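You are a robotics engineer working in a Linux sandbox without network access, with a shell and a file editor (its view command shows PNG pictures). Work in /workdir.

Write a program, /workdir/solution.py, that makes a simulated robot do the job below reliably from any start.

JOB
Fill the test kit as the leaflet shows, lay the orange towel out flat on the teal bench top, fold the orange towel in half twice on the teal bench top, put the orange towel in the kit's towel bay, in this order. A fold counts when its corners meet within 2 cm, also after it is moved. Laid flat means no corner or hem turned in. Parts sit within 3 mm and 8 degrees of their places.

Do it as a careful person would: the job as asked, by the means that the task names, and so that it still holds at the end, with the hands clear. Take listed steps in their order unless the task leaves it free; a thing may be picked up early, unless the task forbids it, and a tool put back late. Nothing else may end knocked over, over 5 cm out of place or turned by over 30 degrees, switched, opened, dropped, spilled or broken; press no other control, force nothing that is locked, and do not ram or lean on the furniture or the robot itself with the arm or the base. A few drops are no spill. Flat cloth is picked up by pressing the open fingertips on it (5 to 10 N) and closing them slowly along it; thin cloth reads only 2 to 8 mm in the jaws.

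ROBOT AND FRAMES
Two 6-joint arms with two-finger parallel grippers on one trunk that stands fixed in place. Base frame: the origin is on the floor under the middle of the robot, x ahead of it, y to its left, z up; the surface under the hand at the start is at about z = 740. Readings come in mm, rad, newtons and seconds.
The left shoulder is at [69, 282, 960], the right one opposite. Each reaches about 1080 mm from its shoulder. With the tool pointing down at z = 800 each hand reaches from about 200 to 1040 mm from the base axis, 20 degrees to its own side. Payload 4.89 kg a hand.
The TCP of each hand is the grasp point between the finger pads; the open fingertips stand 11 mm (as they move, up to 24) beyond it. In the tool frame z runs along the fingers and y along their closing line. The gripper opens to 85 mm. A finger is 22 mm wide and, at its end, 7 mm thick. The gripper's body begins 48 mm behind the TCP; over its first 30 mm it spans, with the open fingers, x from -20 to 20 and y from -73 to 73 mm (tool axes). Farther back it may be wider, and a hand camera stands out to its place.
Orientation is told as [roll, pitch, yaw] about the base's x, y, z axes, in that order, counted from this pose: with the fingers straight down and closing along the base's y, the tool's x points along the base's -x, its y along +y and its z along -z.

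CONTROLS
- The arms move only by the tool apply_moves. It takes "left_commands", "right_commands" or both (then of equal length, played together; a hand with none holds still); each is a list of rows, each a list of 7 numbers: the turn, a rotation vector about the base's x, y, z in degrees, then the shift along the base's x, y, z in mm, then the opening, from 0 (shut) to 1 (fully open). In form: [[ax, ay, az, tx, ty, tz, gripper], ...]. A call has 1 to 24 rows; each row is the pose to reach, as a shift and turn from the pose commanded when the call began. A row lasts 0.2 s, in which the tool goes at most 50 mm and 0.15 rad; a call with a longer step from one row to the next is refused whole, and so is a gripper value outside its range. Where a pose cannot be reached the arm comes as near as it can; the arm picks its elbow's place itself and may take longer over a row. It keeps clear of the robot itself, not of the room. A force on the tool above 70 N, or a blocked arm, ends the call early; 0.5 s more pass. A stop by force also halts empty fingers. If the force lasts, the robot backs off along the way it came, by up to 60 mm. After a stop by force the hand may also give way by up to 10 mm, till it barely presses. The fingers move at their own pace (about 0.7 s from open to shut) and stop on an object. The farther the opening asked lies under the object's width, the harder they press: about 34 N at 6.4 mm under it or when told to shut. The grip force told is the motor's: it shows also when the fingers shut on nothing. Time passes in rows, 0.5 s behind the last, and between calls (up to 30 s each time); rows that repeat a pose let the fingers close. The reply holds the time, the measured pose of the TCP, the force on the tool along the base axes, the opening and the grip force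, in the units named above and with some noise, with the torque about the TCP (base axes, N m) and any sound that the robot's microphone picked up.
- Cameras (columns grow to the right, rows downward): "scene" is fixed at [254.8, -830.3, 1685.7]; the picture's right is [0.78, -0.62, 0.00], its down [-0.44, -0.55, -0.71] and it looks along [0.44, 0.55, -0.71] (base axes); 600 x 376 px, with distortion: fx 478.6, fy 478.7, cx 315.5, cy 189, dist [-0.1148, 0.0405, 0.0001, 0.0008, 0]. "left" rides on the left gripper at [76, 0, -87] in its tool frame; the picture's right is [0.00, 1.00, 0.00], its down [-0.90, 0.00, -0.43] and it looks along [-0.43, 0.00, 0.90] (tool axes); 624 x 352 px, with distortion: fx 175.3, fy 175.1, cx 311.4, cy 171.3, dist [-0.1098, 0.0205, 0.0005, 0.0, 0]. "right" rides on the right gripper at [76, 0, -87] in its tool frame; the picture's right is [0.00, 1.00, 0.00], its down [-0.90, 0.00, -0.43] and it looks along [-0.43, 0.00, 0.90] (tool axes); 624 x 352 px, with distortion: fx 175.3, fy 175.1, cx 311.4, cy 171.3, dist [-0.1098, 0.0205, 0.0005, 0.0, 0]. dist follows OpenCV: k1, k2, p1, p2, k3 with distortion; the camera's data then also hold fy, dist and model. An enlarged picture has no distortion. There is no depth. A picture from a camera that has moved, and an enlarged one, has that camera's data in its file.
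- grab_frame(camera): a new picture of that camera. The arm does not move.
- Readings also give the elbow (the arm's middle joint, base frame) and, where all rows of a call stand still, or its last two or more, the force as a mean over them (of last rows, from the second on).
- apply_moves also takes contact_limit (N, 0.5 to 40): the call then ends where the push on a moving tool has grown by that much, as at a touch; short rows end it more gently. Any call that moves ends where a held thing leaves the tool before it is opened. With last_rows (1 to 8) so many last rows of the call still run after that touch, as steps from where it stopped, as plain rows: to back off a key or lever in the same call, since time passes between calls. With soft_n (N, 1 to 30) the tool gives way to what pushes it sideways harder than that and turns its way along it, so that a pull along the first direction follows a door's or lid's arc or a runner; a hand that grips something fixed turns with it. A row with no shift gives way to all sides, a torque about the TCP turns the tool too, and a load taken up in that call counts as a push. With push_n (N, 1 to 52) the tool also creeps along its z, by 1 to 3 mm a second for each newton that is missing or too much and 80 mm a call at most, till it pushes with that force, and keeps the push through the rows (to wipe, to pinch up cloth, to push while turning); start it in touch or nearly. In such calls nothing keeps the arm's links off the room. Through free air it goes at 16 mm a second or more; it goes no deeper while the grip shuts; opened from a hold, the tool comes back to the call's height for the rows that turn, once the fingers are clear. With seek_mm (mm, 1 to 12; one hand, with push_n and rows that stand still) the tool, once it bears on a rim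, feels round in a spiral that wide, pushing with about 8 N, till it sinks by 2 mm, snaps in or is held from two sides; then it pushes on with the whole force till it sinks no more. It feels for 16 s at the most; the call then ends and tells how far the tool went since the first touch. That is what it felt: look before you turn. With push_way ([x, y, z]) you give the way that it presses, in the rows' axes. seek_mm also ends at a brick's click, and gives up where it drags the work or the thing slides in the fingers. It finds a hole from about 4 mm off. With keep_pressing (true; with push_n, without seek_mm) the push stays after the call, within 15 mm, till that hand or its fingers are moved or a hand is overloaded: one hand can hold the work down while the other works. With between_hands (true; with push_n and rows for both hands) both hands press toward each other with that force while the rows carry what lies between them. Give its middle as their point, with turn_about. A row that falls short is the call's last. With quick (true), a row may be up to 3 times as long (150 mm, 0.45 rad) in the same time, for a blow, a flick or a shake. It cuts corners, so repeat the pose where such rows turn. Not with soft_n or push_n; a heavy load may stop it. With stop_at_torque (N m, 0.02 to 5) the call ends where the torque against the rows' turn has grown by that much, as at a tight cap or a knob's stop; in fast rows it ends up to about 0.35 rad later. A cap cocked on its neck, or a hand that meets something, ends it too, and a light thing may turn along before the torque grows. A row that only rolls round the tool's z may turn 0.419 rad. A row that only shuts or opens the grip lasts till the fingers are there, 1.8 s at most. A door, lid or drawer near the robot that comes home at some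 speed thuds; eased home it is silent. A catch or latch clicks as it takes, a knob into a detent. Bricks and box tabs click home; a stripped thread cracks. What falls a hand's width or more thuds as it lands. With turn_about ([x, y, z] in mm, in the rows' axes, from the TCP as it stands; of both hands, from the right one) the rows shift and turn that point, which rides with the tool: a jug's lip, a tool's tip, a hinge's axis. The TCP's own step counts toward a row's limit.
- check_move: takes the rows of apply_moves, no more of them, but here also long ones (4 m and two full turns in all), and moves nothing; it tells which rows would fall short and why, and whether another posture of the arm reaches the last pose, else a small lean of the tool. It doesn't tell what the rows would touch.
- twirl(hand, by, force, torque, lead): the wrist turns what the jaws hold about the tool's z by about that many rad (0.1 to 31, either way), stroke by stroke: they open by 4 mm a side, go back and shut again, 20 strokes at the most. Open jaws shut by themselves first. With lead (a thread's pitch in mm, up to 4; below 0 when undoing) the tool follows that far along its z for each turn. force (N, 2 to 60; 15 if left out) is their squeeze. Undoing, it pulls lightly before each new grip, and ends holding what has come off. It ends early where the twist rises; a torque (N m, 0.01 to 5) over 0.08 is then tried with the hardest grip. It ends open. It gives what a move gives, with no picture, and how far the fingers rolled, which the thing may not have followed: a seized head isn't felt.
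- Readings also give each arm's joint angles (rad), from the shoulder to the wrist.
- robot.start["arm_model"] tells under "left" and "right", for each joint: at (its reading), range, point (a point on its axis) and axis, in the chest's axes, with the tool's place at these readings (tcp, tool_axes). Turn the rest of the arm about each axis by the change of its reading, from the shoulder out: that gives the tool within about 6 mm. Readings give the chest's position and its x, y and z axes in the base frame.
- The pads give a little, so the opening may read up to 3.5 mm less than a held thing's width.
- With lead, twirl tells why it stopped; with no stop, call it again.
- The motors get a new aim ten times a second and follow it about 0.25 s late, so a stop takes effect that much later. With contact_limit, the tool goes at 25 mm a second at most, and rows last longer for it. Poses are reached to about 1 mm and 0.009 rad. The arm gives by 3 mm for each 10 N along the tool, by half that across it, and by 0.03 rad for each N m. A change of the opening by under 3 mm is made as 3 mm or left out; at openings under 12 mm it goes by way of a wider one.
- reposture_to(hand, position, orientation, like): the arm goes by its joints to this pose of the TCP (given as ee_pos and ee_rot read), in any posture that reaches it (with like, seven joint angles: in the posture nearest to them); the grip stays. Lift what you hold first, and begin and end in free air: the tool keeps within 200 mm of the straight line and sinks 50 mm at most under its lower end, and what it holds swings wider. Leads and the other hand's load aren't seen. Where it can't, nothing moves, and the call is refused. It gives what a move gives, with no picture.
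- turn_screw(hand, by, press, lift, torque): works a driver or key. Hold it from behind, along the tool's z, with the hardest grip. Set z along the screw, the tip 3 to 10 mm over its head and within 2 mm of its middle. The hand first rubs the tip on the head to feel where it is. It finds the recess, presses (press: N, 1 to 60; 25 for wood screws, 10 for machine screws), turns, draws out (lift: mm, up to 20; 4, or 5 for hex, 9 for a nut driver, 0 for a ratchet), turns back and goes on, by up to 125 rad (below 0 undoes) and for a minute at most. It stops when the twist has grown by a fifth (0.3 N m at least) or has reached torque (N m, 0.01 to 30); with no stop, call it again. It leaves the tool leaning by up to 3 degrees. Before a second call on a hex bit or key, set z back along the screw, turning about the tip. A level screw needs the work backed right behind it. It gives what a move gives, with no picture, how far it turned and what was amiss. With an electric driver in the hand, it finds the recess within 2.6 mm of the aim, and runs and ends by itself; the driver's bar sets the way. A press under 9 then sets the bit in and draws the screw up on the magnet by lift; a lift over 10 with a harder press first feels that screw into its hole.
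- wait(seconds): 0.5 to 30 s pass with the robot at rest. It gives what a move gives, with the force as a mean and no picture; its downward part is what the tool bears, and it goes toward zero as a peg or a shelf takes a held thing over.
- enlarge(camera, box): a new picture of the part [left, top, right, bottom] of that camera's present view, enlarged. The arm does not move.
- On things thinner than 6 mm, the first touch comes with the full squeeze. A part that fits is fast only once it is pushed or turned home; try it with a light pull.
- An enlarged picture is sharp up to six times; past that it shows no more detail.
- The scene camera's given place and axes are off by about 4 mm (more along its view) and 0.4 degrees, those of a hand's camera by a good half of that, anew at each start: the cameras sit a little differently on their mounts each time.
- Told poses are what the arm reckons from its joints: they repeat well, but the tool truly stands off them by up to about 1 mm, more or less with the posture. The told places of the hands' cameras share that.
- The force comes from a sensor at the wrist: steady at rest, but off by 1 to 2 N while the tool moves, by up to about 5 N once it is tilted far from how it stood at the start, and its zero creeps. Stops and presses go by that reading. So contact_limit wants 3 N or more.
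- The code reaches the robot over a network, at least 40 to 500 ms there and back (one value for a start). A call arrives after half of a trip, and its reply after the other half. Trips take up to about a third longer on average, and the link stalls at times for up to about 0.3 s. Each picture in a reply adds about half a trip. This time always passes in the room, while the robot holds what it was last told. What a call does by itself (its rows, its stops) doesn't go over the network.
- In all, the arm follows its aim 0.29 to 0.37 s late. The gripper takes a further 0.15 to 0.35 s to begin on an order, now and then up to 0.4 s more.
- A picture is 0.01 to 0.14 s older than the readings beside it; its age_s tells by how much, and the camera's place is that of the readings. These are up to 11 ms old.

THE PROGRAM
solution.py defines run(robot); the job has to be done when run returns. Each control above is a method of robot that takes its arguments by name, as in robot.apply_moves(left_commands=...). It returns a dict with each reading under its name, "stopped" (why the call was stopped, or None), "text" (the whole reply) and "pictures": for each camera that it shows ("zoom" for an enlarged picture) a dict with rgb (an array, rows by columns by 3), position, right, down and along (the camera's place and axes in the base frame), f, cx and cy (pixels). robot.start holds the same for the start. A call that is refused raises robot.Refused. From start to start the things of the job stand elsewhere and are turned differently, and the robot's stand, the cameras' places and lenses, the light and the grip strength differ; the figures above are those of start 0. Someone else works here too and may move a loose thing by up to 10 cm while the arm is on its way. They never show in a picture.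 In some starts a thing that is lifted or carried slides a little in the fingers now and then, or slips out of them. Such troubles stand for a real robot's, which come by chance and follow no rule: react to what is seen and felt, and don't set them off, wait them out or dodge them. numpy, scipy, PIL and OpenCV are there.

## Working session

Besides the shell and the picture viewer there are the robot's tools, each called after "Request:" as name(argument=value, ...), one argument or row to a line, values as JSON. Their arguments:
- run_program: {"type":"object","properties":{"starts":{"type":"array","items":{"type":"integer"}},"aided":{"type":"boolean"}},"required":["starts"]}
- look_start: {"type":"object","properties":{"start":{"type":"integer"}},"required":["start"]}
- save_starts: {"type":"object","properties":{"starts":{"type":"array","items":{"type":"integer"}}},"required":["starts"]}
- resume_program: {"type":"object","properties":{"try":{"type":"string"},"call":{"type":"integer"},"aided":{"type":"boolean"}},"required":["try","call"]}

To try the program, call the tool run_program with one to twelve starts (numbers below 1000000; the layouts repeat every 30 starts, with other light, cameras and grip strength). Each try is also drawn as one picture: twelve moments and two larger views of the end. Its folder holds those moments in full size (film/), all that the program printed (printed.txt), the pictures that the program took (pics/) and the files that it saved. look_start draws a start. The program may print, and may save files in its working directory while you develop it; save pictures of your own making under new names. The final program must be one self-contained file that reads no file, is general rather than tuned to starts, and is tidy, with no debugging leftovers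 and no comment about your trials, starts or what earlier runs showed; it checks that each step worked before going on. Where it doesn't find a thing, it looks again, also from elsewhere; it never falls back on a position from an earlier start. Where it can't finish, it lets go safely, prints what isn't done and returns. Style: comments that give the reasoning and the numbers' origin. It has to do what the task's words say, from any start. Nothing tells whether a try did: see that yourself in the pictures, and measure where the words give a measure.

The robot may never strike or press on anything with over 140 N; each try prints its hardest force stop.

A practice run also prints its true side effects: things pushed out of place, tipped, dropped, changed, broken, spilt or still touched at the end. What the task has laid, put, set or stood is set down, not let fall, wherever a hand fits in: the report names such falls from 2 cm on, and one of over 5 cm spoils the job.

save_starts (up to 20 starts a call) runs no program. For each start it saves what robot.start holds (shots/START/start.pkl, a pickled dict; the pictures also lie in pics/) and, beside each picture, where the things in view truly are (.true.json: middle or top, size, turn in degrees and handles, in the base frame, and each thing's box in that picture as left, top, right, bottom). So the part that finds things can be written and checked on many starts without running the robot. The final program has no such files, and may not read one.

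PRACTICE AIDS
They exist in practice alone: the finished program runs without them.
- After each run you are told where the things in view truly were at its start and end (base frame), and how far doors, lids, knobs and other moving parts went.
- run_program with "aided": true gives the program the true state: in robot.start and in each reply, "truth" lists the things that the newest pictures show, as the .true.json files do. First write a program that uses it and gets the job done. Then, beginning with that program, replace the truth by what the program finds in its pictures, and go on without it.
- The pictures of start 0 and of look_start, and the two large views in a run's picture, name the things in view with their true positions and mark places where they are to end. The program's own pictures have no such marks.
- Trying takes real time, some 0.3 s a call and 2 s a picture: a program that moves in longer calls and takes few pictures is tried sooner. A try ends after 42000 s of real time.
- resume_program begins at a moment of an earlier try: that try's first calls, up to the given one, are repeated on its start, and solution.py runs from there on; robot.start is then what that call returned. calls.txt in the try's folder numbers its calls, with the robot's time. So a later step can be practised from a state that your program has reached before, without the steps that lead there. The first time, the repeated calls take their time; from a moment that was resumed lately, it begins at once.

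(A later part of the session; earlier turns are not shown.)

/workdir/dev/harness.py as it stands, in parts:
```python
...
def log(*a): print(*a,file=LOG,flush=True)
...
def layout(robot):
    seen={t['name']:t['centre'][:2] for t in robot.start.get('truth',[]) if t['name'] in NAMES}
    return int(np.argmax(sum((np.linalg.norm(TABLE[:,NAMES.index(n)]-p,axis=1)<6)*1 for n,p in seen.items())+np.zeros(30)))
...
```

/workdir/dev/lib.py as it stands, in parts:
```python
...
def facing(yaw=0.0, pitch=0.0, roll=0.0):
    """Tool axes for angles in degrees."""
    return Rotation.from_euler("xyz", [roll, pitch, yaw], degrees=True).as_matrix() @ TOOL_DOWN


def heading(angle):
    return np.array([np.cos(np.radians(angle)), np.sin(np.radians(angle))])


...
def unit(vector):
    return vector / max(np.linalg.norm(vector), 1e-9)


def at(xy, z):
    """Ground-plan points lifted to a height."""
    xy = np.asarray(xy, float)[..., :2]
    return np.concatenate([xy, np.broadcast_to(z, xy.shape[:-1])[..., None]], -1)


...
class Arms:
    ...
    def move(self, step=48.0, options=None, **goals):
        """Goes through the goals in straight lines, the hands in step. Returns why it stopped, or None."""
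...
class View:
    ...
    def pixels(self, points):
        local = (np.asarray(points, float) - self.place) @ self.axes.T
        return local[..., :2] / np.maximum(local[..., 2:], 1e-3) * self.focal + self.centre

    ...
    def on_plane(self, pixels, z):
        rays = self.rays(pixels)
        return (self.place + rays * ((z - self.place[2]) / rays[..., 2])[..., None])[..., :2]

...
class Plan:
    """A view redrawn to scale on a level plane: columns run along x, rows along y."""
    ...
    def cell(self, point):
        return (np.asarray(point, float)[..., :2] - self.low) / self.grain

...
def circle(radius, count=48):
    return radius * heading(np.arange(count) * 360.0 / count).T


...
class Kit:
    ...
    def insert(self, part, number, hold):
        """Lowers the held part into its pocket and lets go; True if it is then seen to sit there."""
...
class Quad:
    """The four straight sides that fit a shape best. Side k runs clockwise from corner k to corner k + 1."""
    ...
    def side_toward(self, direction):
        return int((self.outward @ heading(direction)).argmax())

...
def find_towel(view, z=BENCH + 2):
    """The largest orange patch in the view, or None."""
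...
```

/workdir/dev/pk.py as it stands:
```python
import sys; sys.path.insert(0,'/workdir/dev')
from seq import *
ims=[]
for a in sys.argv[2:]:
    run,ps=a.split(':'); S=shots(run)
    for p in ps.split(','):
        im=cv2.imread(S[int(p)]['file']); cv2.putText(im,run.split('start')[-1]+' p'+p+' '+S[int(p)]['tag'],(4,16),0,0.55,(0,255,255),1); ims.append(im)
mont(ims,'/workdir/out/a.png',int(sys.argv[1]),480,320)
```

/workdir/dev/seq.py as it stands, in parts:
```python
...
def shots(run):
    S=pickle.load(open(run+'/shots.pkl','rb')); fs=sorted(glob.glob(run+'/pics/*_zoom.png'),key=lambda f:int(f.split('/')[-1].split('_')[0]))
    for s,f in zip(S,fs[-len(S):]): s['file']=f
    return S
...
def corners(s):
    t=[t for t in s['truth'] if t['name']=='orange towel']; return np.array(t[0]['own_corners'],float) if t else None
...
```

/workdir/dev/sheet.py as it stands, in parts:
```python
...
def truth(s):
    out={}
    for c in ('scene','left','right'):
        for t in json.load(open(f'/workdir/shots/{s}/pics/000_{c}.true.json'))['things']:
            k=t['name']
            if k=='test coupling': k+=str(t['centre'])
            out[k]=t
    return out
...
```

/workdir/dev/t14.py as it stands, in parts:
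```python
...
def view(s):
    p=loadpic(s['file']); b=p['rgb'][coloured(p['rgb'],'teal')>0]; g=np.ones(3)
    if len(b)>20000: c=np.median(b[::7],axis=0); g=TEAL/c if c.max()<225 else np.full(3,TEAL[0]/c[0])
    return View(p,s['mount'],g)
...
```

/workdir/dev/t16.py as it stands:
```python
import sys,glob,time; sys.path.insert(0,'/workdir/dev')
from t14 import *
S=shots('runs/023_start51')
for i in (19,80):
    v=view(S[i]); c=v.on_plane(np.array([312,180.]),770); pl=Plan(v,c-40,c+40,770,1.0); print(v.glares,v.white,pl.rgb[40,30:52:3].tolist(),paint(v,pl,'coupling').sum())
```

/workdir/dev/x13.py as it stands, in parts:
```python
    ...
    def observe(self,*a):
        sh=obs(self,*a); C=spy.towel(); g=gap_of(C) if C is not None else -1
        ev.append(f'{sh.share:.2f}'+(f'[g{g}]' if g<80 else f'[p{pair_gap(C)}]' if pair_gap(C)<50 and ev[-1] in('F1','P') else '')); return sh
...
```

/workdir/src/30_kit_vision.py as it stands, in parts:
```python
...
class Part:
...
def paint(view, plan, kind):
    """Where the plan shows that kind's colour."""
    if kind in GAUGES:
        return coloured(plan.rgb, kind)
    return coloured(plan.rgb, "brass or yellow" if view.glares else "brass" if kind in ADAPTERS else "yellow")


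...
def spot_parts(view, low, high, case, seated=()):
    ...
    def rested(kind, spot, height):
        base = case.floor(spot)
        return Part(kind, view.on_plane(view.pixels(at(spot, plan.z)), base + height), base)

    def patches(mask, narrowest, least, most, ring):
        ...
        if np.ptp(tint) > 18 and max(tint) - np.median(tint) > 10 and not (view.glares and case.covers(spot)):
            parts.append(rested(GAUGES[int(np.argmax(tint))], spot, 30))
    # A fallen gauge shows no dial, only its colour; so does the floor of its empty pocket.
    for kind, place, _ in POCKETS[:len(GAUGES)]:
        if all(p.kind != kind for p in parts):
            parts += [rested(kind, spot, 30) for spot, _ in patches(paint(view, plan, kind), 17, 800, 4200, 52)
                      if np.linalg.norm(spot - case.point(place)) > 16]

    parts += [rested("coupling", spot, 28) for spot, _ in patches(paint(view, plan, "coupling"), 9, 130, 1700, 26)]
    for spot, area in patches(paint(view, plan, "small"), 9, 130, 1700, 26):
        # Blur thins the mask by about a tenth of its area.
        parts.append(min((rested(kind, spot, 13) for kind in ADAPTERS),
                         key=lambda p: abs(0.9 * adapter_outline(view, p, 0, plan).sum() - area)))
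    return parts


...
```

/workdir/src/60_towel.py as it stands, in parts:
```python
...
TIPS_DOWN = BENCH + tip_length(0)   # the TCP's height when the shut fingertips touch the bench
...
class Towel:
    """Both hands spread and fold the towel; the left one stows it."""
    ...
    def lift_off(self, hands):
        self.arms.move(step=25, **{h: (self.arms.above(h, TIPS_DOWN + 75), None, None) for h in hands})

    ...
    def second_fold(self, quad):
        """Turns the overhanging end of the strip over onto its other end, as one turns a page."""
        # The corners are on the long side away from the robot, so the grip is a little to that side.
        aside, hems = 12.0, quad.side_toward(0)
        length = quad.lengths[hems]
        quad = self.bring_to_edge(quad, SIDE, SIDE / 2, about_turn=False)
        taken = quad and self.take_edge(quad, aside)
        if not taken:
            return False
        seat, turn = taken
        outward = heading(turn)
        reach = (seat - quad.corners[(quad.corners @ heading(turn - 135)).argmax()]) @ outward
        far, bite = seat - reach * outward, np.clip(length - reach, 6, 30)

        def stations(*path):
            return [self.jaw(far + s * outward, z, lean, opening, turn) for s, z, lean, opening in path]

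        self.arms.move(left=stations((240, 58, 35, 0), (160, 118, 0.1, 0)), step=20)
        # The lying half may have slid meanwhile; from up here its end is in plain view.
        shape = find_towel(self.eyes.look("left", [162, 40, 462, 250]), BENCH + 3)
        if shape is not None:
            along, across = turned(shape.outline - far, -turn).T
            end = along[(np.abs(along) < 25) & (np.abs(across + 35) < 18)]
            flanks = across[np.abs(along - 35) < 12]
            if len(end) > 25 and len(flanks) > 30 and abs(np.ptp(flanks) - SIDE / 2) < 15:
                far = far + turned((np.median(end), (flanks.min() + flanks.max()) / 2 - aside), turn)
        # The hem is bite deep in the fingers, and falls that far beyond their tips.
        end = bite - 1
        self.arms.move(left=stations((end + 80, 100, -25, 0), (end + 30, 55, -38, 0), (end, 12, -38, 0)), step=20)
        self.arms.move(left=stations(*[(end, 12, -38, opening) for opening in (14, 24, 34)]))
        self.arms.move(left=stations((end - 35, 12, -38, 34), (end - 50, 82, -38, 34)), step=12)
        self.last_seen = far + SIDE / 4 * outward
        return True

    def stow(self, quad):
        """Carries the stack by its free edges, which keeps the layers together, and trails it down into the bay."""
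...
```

Request:
resume_program(
  try="017_start31",
  call=160,
  aided=true,
)

```text
start 31: the program ran to its end; ended at 408 s after 65 calls; force stops 0; side effects: none; picture: runs/024_start31/film.png
truly, at the start (base frame, mm): blue test gauge middle [652.0, 85.0, 755.0], turned 90.0 degrees; green test gauge middle [481.0, -119.0, 755.0], turned 121.0 degrees; red test gauge middle [544.0, -23.0, 755.0], turned -175.0 degrees; small test adapter middle [346.0, 92.0, 756.0], turned -11.0 degrees; test coupling middle [366.0, -61.0, 758.0], turned 129.0 degrees; medium test adapter middle [457.0, 152.0, 756.0], turned -38.0 degrees; test coupling middle [673.0, -120.0, 758.0], turned 51.0 degrees; large test adapter middle [436.0, -20.0, 756.0], turned -87.0 degrees; test coupling middle [429.0, 61.0, 758.0], turned 89.0 degrees; orange towel middle [522.0, 233.0, 755.0], its own corners [[570.0, 243.0, 741.0], [613.0, 189.0, 746.0], [436.0, 221.0, 741.0], [513.0, 322.0, 744.0]], 30% lying open; teal bench top top [650.0, 30.0, 740.0], turned -90.0 degrees; kit's towel bay top [572.0, -295.0, 744.0], turned -90.0 degrees; test kit leaflet middle [830.0, -134.0, 873.0], turned -88.0 degrees; test kit case middle [508.0, -295.0, 754.0], turned -90.0 degrees
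truly, at the end (base frame, mm): blue test gauge middle [437.0, -230.0, 767.0], turned -91.0 degrees; green test gauge middle [437.0, -297.0, 767.0], turned -89.0 degrees; red test gauge middle [437.0, -365.0, 767.0], turned -93.0 degrees; small test adapter middle [373.0, -245.0, 768.0], turned 25.0 degrees; test coupling middle [373.0, -346.0, 770.0], turned 129.0 degrees; medium test adapter middle [373.0, -312.0, 768.0], turned -39.0 degrees; test coupling middle [372.0, -280.0, 770.0], turned 49.0 degrees; large test adapter middle [373.0, -380.0, 768.0], turned -89.0 degrees; test coupling middle [373.0, -213.0, 770.0], turned 89.0 degrees; orange towel middle [570.0, -300.0, 748.0], its own corners [[504.0, -216.0, 747.0], [504.0, -221.0, 745.0], [504.0, -241.0, 757.0], [498.0, -241.0, 749.0]], 27% lying open; teal bench top top [650.0, 30.0, 740.0], turned -90.0 degrees; kit's towel bay top [572.0, -298.0, 744.0], turned -90.0 degrees; test kit case middle [508.0, -298.0, 754.0], turned -90.0 degrees; test kit leaflet middle [830.0, -134.0, 873.0], turned -88.0 degrees
Done: the kit is full, and the towel lies folded in its bay.
kit9@263 0.95 F1 0.49[p9] P 0.48[p15] F2 0.26[g26] P 0.26[g31] ST 0.27[g27]
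```

```bash
cd /workdir && cut -c1-190 runs/024_start31/log.txt | sed -n 8,200p | grep -v "^locate" | sed 's/F\[[^]]*\]//g' | head -100; python3 dev/pk.py 3 runs/024_start31:5,6,7,8,10,11
```

```text
  #5 pic1 left [[651, -171, 741], [356, -177, 741], [344, 118, 746], [640, 123, 741]] open 1.0 top 746.0
  #6 t269.2 r40 n11 L[378.6, 483.0, 999.7]  w85.1  
  #7 pic2 left [[651, -171, 741], [356, -177, 741], [344, 118, 746], [640, 123, 741]] open 1.0 top 746.0
  #8 t274.6 r60 n22 L[378.1, 634.4, 1000.1]  w85.1  
  #9 pic3 left [[651, -171, 741], [356, -177, 741], [344, 118, 746], [640, 123, 741]] open 1.0 top 746.0
lay_flat 
observe 
  #10 t278.5 r75 n14 L[506.3, 265.2, 1079.8]  w85.1 R[450.2, -330.7, 1050.2]  w85.1  
  #11 pic4 left [[651, -171, 741], [356, -177, 741], [344, 118, 746], [640, 123, 741]] open 1.0 top 746.0
observe -> ('S', 0.951, [495.4, -22.9], ('Q', [288.0, 291.0, 298.0, 293.0], [1.2, 1.4, 3.8, 3.7], 3.8))
lay_flat -> ('Q', [288.0, 291.0, 298.0, 293.0], [1.2, 1.4, 3.8, 3.7], 3.8)
first_fold ('Q', [288.0, 291.0, 298.0, 293.0], [1.2, 1.4, 3.8, 3.7], 3.8) 
pinch ({'left': [490.3, 107.1], 'right': [501.5, -153.1]}, 2, {'left': 0.0, 'right': 0.0}, {'left': 50.0, 'right': 50.0}) 
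  #12 t282.7 r93 n15 L[490.4, 107.1, 854.2]  w50.4 R[501.6, -153.2, 854.0]  w50.4  
  #13 t283.9 r99 n2 L[490.2, 107.0, 767.6]  w50.4 R[501.4, -154.0, 767.9]  w50.4  
  #14 t288.4 r159 n9 push_n=8 L[491.8, 106.7, 765.8]  w2.4 R[502.4, -153.4, 765.8]  w2.4  
  #15 t289.6 r178 n2 L[488.8, 107.9, 780.7]  w2.4 R[500.3, -153.3, 780.1]  w2.4  
pinch -> True
  #16 t295.0 r263 n23 L[638.5, 501.8, 923.8]  w2.4 R[638.8, 241.1, 924.0]  w2.4  
  #17 t298.4 r314 n13 L[378.8, 501.7, 772.1]  w2.9 R[378.5, 241.5, 772.4]  w2.4  
  #18 t299.9 r338 n1 L[378.9, 501.4, 771.6]  w25.5 R[378.6, 241.3, 772.3]  w26.4  
  #19 t302.1 r358 n7 L[318.1, 501.0, 841.4]  w25.5 R[319.3, 241.5, 842.5]  w26.4  
first_fold -> True
observe 
  #20 t306.1 r371 n16 L[454.1, 371.2, 1080.0]  w85.1 R[449.7, -330.3, 1049.9]  w84.7  
  #21 pic5 left [[507, 218, 743], [503, 224, 741], [501, 520, 741], [507, 513, 742]] open 0.52 top 756.0
observe -> ('S', 0.492, [433.3, 369.9], ('Q', [144.0, 300.0, 149.0, 296.0], [2.6, 7.5, 3.4, 0.3], 3.1))
second_fold ('Q', [144.0, 300.0, 149.0, 296.0], [2.6, 7.5, 3.4, 0.3], 3.1) 
bring_to_edge ('Q', [144.0, 300.0, 149.0, 296.0], [2.6, 7.5, 3.4, 0.3], 3.1) 300.0 150.0 {'about_turn': False}
push ('Q', [144.0, 300.0, 149.0, 296.0], [2.6, 7.5, 3.4, 0.3], 3.1) False 
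  #22 t310.1 r387 n14 L[433.0, 195.8, 849.3]  w85.1 R[449.8, -330.2, 1050.1]  w84.7  
  #23 t311.2 r391 n2 L[433.0, 196.1, 757.5]  w85.1  
  #24 t312.9 r399 n6 contact_limit=3 L[433.6, 196.1, 751.0]  w85.1 stopped in row 5 (left hand): the force on the tool changed by as much as was asked; the commanded pose n
  #25 t316.1 r437 n12 L[433.1, 349.0, 751.3]  w85.1  
  #26 t317.9 r450 n5 L[433.2, 338.4, 840.2]  w85.1  
observe 
  #27 t321.6 r462 n14 L[448.1, 509.2, 1079.8]  w85.1 R[449.8, -330.2, 1050.1]  w84.7  
  #28 pic6 left [[506, 355, 743], [502, 356, 741], [510, 639, 725], [516, 641, 739]] open 0.5 top 756.0
observe -> ('S', 0.484, [436.8, 504.1], ('Q', [145.0, 285.0, 149.0, 296.0], [1.5, 0.3, 2.4, 0.7], 3.8))
bring_to_edge -> ('Q', [145.0, 285.0, 149.0, 296.0], [1.5, 0.3, 2.4, 0.7], 3.8)
take_edge ('Q', [145.0, 285.0, 149.0, 296.0], [1.5, 0.3, 2.4, 0.7], 3.8) 12.0 
  #29 t324.7 r474 n9 L[455.1, 652.1, 846.6]  w85.1 R[449.9, -330.2, 1050.1]  w84.7  
  #30 t326.1 r483 n3 L[455.7, 652.7, 761.4]  w85.1  
  #31 t328.8 r494 n4 contact_limit=8 L[453.4, 610.8, 745.2]  w85.1  
  #32 t331.0 r516 n7 L[454.7, 634.2, 780.3]  w49.9  
  #33 t332.6 r535 n4 L[455.5, 654.9, 765.4]  w2.9  
  #34 t333.5 r548 n1 L[455.5, 654.8, 765.2]  w2.9  
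take_edge -> [[454.8, 637.6], 87.72]
  #35 t336.3 r592 n10 L[450.0, 520.5, 881.4]  w2.4  
  #36 pic7 left [[506, 355, 743], [502, 356, 741], [504, 529, 866], [511, 519, 863]] open 0.33 top 868.0
  #37 t339.9 r648 n11 L[445.5, 366.8, 770.5]  w2.4  
  #38 t341.2 r670 n3 L[446.0, 380.6, 780.2]  w34.1  
  #39 t343.8 r689 n9 L[443.5, 330.8, 850.2]  w34.1  
second_fold -> True
observe 
  #40 t346.4 r697 n9 L[462.2, 434.2, 1079.5]  w85.1 R[449.9, -330.2, 1050.1]  w84.7  
  #41 pic8 left [[504, 347, 743], [502, 354, 741], [500, 370, 755], [506, 369, 745]] open 0.28 top 762.0
observe -> ('S', 0.257, [434.3, 430.6], ('Q', [149.0, 154.0, 148.0, 152.0], [3.0, 3.4, 0.9, 2.5], 2.1))
stow ('Q', [149.0, 154.0, 148.0, 152.0], [3.0, 3.4, 0.9, 2.5], 2.1) 
  #42 t348.5 r704 n4 R[526.7, -299.3, 999.7]  w84.7  
  #43 pic9 right [[504, 347, 743], [502, 354, 741], [500, 370, 755], [506, 369, 745]] open 0.28 top 762.0
bring_to_edge ('Q', [149.0, 154.0, 148.0, 152.0], [3.0, 3.4, 0.9, 2.5], 2.1) 150.0 150.0 {'about_turn': True}
push ('Q', [149.0, 154.0, 148.0, 152.0], [3.0, 3.4, 0.9, 2.5], 2.1) True 
  #44 t352.8 r720 n15 L[439.8, 532.2, 849.5]  w85.1 R[449.7, -330.4, 1049.9]  w84.7  
  #45 t353.9 r723 n2 L[439.6, 531.7, 757.1]  w85.1  
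  #46 t355.6 r730 n6 contact_limit=3 L[439.4, 532.1, 750.9]  w85.1 stopped in row 5 (left hand): the force on the tool changed by as much as was asked; the commanded pose no
  #47 t361.2 r808 n24 L[480.8, 307.9, 751.2]  w85.1  
  #48 t366.8 r890 n24 L[613.9, 480.5, 751.5]  w85.1  
  #49 t367.8 r903 n1 L[614.0, 493.3, 751.3]  w85.1  
  #50 t369.5 r920 n5 L[613.7, 483.0, 840.3]  w85.1  
observe 
  #51 t373.1 r933 n14 L[629.0, 581.1, 1080.1]  w85.1 R[449.8, -330.3, 1049.9]  w84.7  
  #52 pic10 left [[548, 654, 732], [550, 646, 729], [552, 634, 756], [546, 635, 745]] open 0.27 top 762.0
observe -> ('S', 0.256, [618.6, 577.0], ('Q', [148.0, 151.0, 151.0, 154.0], [1.2, 3.0, 2.2, 5.6], 3.2))
bring_to_edge -> ('Q', [148.0, 151.0, 151.0, 154.0], [1.2, 3.0, 2.2, 5.6], 3.2)
take_edge ('Q', [148.0, 151.0, 151.0, 154.0], [1.2, 3.0, 2.2, 5.6], 3.2) -15.0 
  #53 t376.1 r947 n9 L[605.7, 652.1, 846.6]  w85.1 R[449.9, -330.2, 1049.8]  w84.7  
  #54 t377.5 r953 n3 L[605.7, 652.1, 762.1]  w85.1  
  #55 t380.3 r966 n4 contact_limit=8 L[605.1, 610.4, 745.5]  w85.1  
  #56 t382.4 r987 n7 L[605.4, 634.2, 780.1]  w50.4  
  #57 t384.0 r1010 n4 L[606.1, 654.8, 765.0]  w3.3  
  #58 t385.0 r1027 n1 L[606.0, 654.8, 765.1]  w3.3  
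take_edge -> [[605.2, 637.6], 88.49]
  #59 t388.9 r1098 n16 L[602.6, 544.9, 941.8]  w3.3 R[449.3, -627.2, 1049.9]  w84.7  
  #60 t395.4 r1193 n24 L[558.8, -279.0, 941.8]  w3.3  
  #61 t400.3 r1276 n16 L[558.1, -228.5, 779.4]  w3.3  
  #62 t401.7 r1299 n3 L[558.1, -244.2, 788.5]  w36.3  
  #63 t404.2 r1323 n9 L[558.1, -193.6, 868.9]  w36.3  
stow -> True
is_stowed 
observe 750.0 
  #64 t408.1 r1341 n15 L[450.3, 329.7, 1050.0]  w85.1 R[572.6, -297.1, 1080.0]  w84.7  
  #65 pic11 right [[504, -216, 747], [504, -221, 745], [504, -241, 757], [498, -241, 749]] open 0.27 top 764.0
observe -> ('S', 0.266, [572.9, -298.6], ('Q', [151.0, 153.0, 154.0, 157.0], [4.7, 1.8, 2.4, 3.2], 4.2))
is_stowed -> True
```

View /workdir/out/a.png

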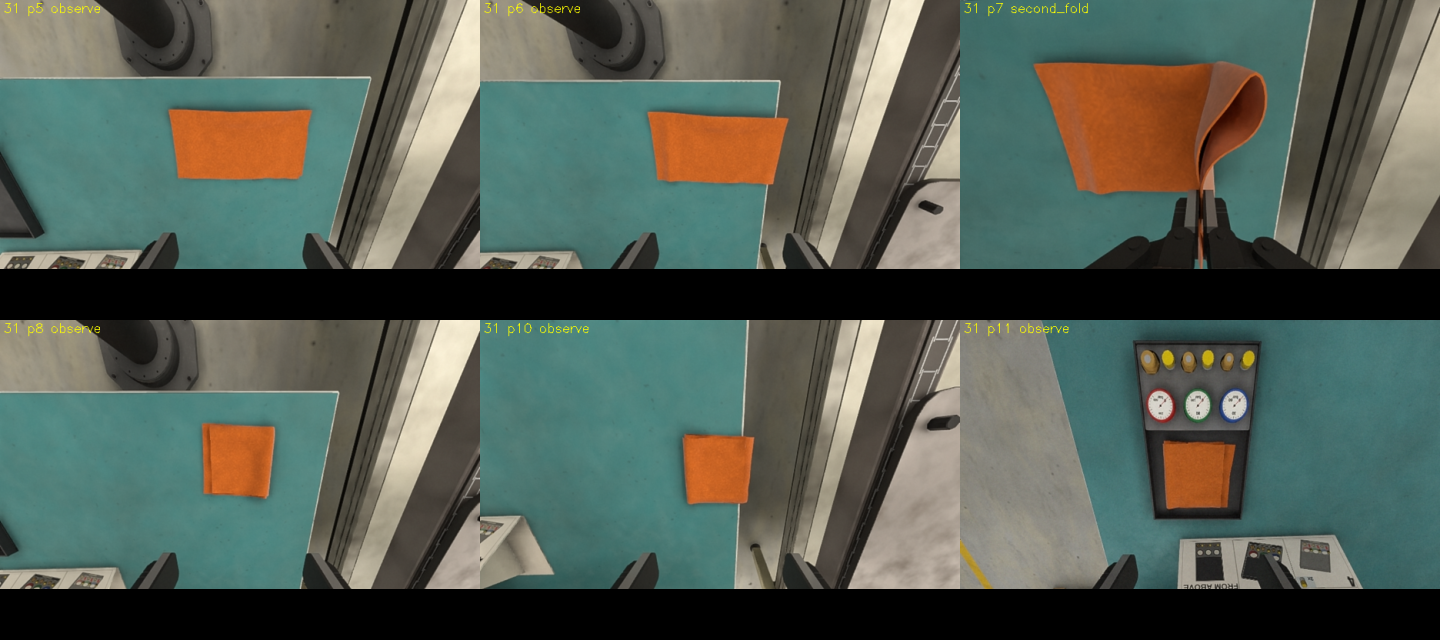

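```bash
cd /workdir && cat > dev/t17.py <<'E'
import sys,glob,time; sys.path.insert(0,'/workdir/dev')
from t14 import *
S=shots('runs/024_start31'); print(S[7]['mount'])
ims=[]
for i,z in ((5,742),(6,742),(7,743),(8,746)):
    v=view(S[i]); sh=find_towel(v,z); o=sh.outline
    print(i,[ (x,round(o[np.abs(o[:,0]-x)<2,1].min()),round(o[np.abs(o[:,0]-x)<2,1].max())) for x in (370,400,440,480,495)], Quad(sh).corners.round().tolist(), corners(S[i]).tolist())
    c=np.array([435,450.]) if i>5 else np.array([435,370.]); pl=Plan(v,c-(110,230),c+(110,230),z,0.7); im=np.ascontiguousarray(pl.rgb[::-1,:,::-1])
    for k,p in enumerate(corners(S[i])): q=pl.cell(v.on_plane(v.pixels(p),z)); cv2.circle(im,(int(q[0]),int(im.shape[0]-1-q[1])),2,(255,0,0),-1)
    ims.append(im)
cv2.imwrite('out/a.png',np.hstack(ims))
E
python3 dev/t17.py
```

```text
[-1.94825   1.13463   0.531285  0.        0.        0.      ]
5 [(370, 221, 520), (400, 222, 519), (440, 222, 520), (480, 221, 520), (495, 220, 521)] [[362.0, 518.0], [506.0, 521.0], [508.0, 221.0], [359.0, 222.0]] [[507.0, 218.0, 743.0], [503.0, 224.0, 741.0], [501.0, 520.0, 741.0], [507.0, 513.0, 742.0]]
6 [(370, 358, 658), (400, 359, 653), (440, 359, 650), (480, 358, 646), (495, 357, 645)] [[371.0, 656.0], [516.0, 643.0], [506.0, 358.0], [357.0, 360.0]] [[506.0, 355.0, 743.0], [502.0, 356.0, 741.0], [510.0, 639.0, 725.0], [516.0, 641.0, 739.0]]
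7 [(370, 356, 574), (400, 359, 593), (440, 359, 582), (480, 358, 534), (495, 357, 534)] [[367.0, 591.0], [566.0, 518.0], [424.0, 359.0], [357.0, 359.0]] [[506.0, 355.0, 743.0], [502.0, 356.0, 741.0], [504.0, 529.0, 866.0], [511.0, 519.0, 863.0]]
8 [(370, 358, 508), (400, 356, 508), (440, 354, 506), (480, 351, 505), (495, 350, 504)] [[364.0, 509.0], [512.0, 503.0], [503.0, 351.0], [356.0, 359.0]] [[504.0, 347.0, 743.0], [502.0, 354.0, 741.0], [500.0, 370.0, 755.0], [506.0, 369.0, 745.0]]
```

View /workdir/out/a.png

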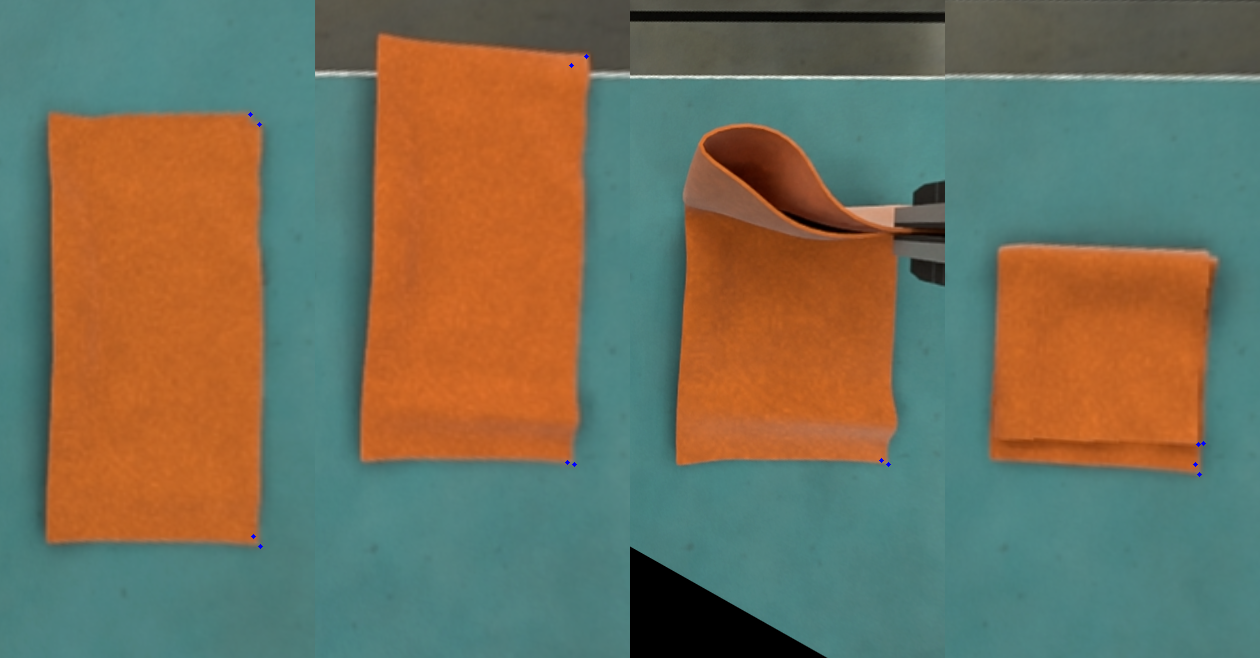

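```bash
cd /workdir && cat > dev/sub.py <<'E'
def sub(p,*pairs):
    s=open(p).read()
    for a,b in pairs:
        assert s.count(a)==1,(p,a,s.count(a)); s=s.replace(a,b)
    open(p,'w').write(s)
E
python3 - <<'E'
import sys; sys.path.insert(0,'dev')
from sub import sub
sub('src/30_kit_vision.py',
('''    parts += [rested("coupling", spot, 28) for spot, _ in patches(paint(view, plan, "coupling"), 9, 130, 1700, 26)]
''','''    # In glare only a cap's flank keeps its colour.
    caps = patches(paint(view, plan, "coupling"), 5 if view.glares else 9, 130, 1700, 26)
    parts += [rested("coupling", spot, 28) for spot, _ in caps]
'''))
sub('src/60_towel.py',
('''        aside, hems = 12.0, quad.side_toward(0)
        length = quad.lengths[hems]
''','''        aside = 12.0
'''),
('''        far, bite = seat - reach * outward, np.clip(length - reach, 6, 30)
''','''        far = seat - reach * outward
'''),
('''        # The hem is bite deep in the fingers, and falls that far beyond their tips.
        end = bite - 1
''','''        # The hem falls about 12 mm beyond the fingertips; the ripple left by pushing runs out by about 8 mm under it.
        end = 12 - 8
'''))
E
cat > dev/x14.py <<'E'
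_run13=run
def run(robot):
    v=layout(robot)%2; log('variant',v); stow=Towel.stow
    def patted(self,quad):
        if v:
            k=(quad.corners@heading(-45)).argmax(); p=quad.corners[k]+unit(quad.middles.mean(0)-quad.corners[k])*22
            self.arms.move(left=[(at(p,TIPS_DOWN+70),facing(45),0),(at(p,TIPS_DOWN+24),None,None)])
            self.arms.move(left=(at(p,TIPS_DOWN-4),None,None),step=4,options={'contact_limit':7})
            self.lift_off(['left']); log('PAT'); quad=Quad(self.observe())
        return stow(self,quad)
    Towel.stow=patted
    _run13(robot)
CAP,REALCAP=800,7000
E
python3 dev/build.py dev/harness.py dev/x13.py dev/x14.py && python3 dev/mock2.py 3 | tail -3; python3 dev/t16.py >/dev/null
```

```text
Done: the kit is full, and the towel lies folded in its bay.
kit0@2 0.97[g0] F1 0.50[g0] P 0.50[g0] F2 0.25[g0] P 0.25[g0] ST 0.24[g0]
mock time 150 state 5
```

```bash
cd /workdir && python3 - <<'E'
import sys; sys.path.insert(0,'dev')
from sheet import *
print([(s,[tuple(int(v) for v in t['top'][:2]) for t in truth(s).values() if 'bench' in t['name']][0] if isinstance(truth(s),dict) else [tuple(int(v) for v in t['top'][:2]) for t in truth(s) if 'bench' in t['name']][0]) for s in range(30)])
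E
```

```text
[(0, (700, -20)), (1, (650, 30)), (2, (700, -20)), (3, (750, -120)), (4, (600, -20)), (5, (750, 30)), (6, (650, -20)), (7, (700, 30)), (8, (750, -20)), (9, (750, -70)), (10, (750, -20)), (11, (600, -70)), (12, (700, -120)), (13, (650, -70)), (14, (750, 30)), (15, (750, -120)), (16, (700, -70)), (17, (750, 30)), (18, (650, -70)), (19, (700, -20)), (20, (700, 30)), (21, (750, 30)), (22, (700, 30)), (23, (750, -70)), (24, (650, -70)), (25, (650, -20)), (26, (750, -70)), (27, (700, -120)), (28, (750, -20)), (29, (750, -70))]
```

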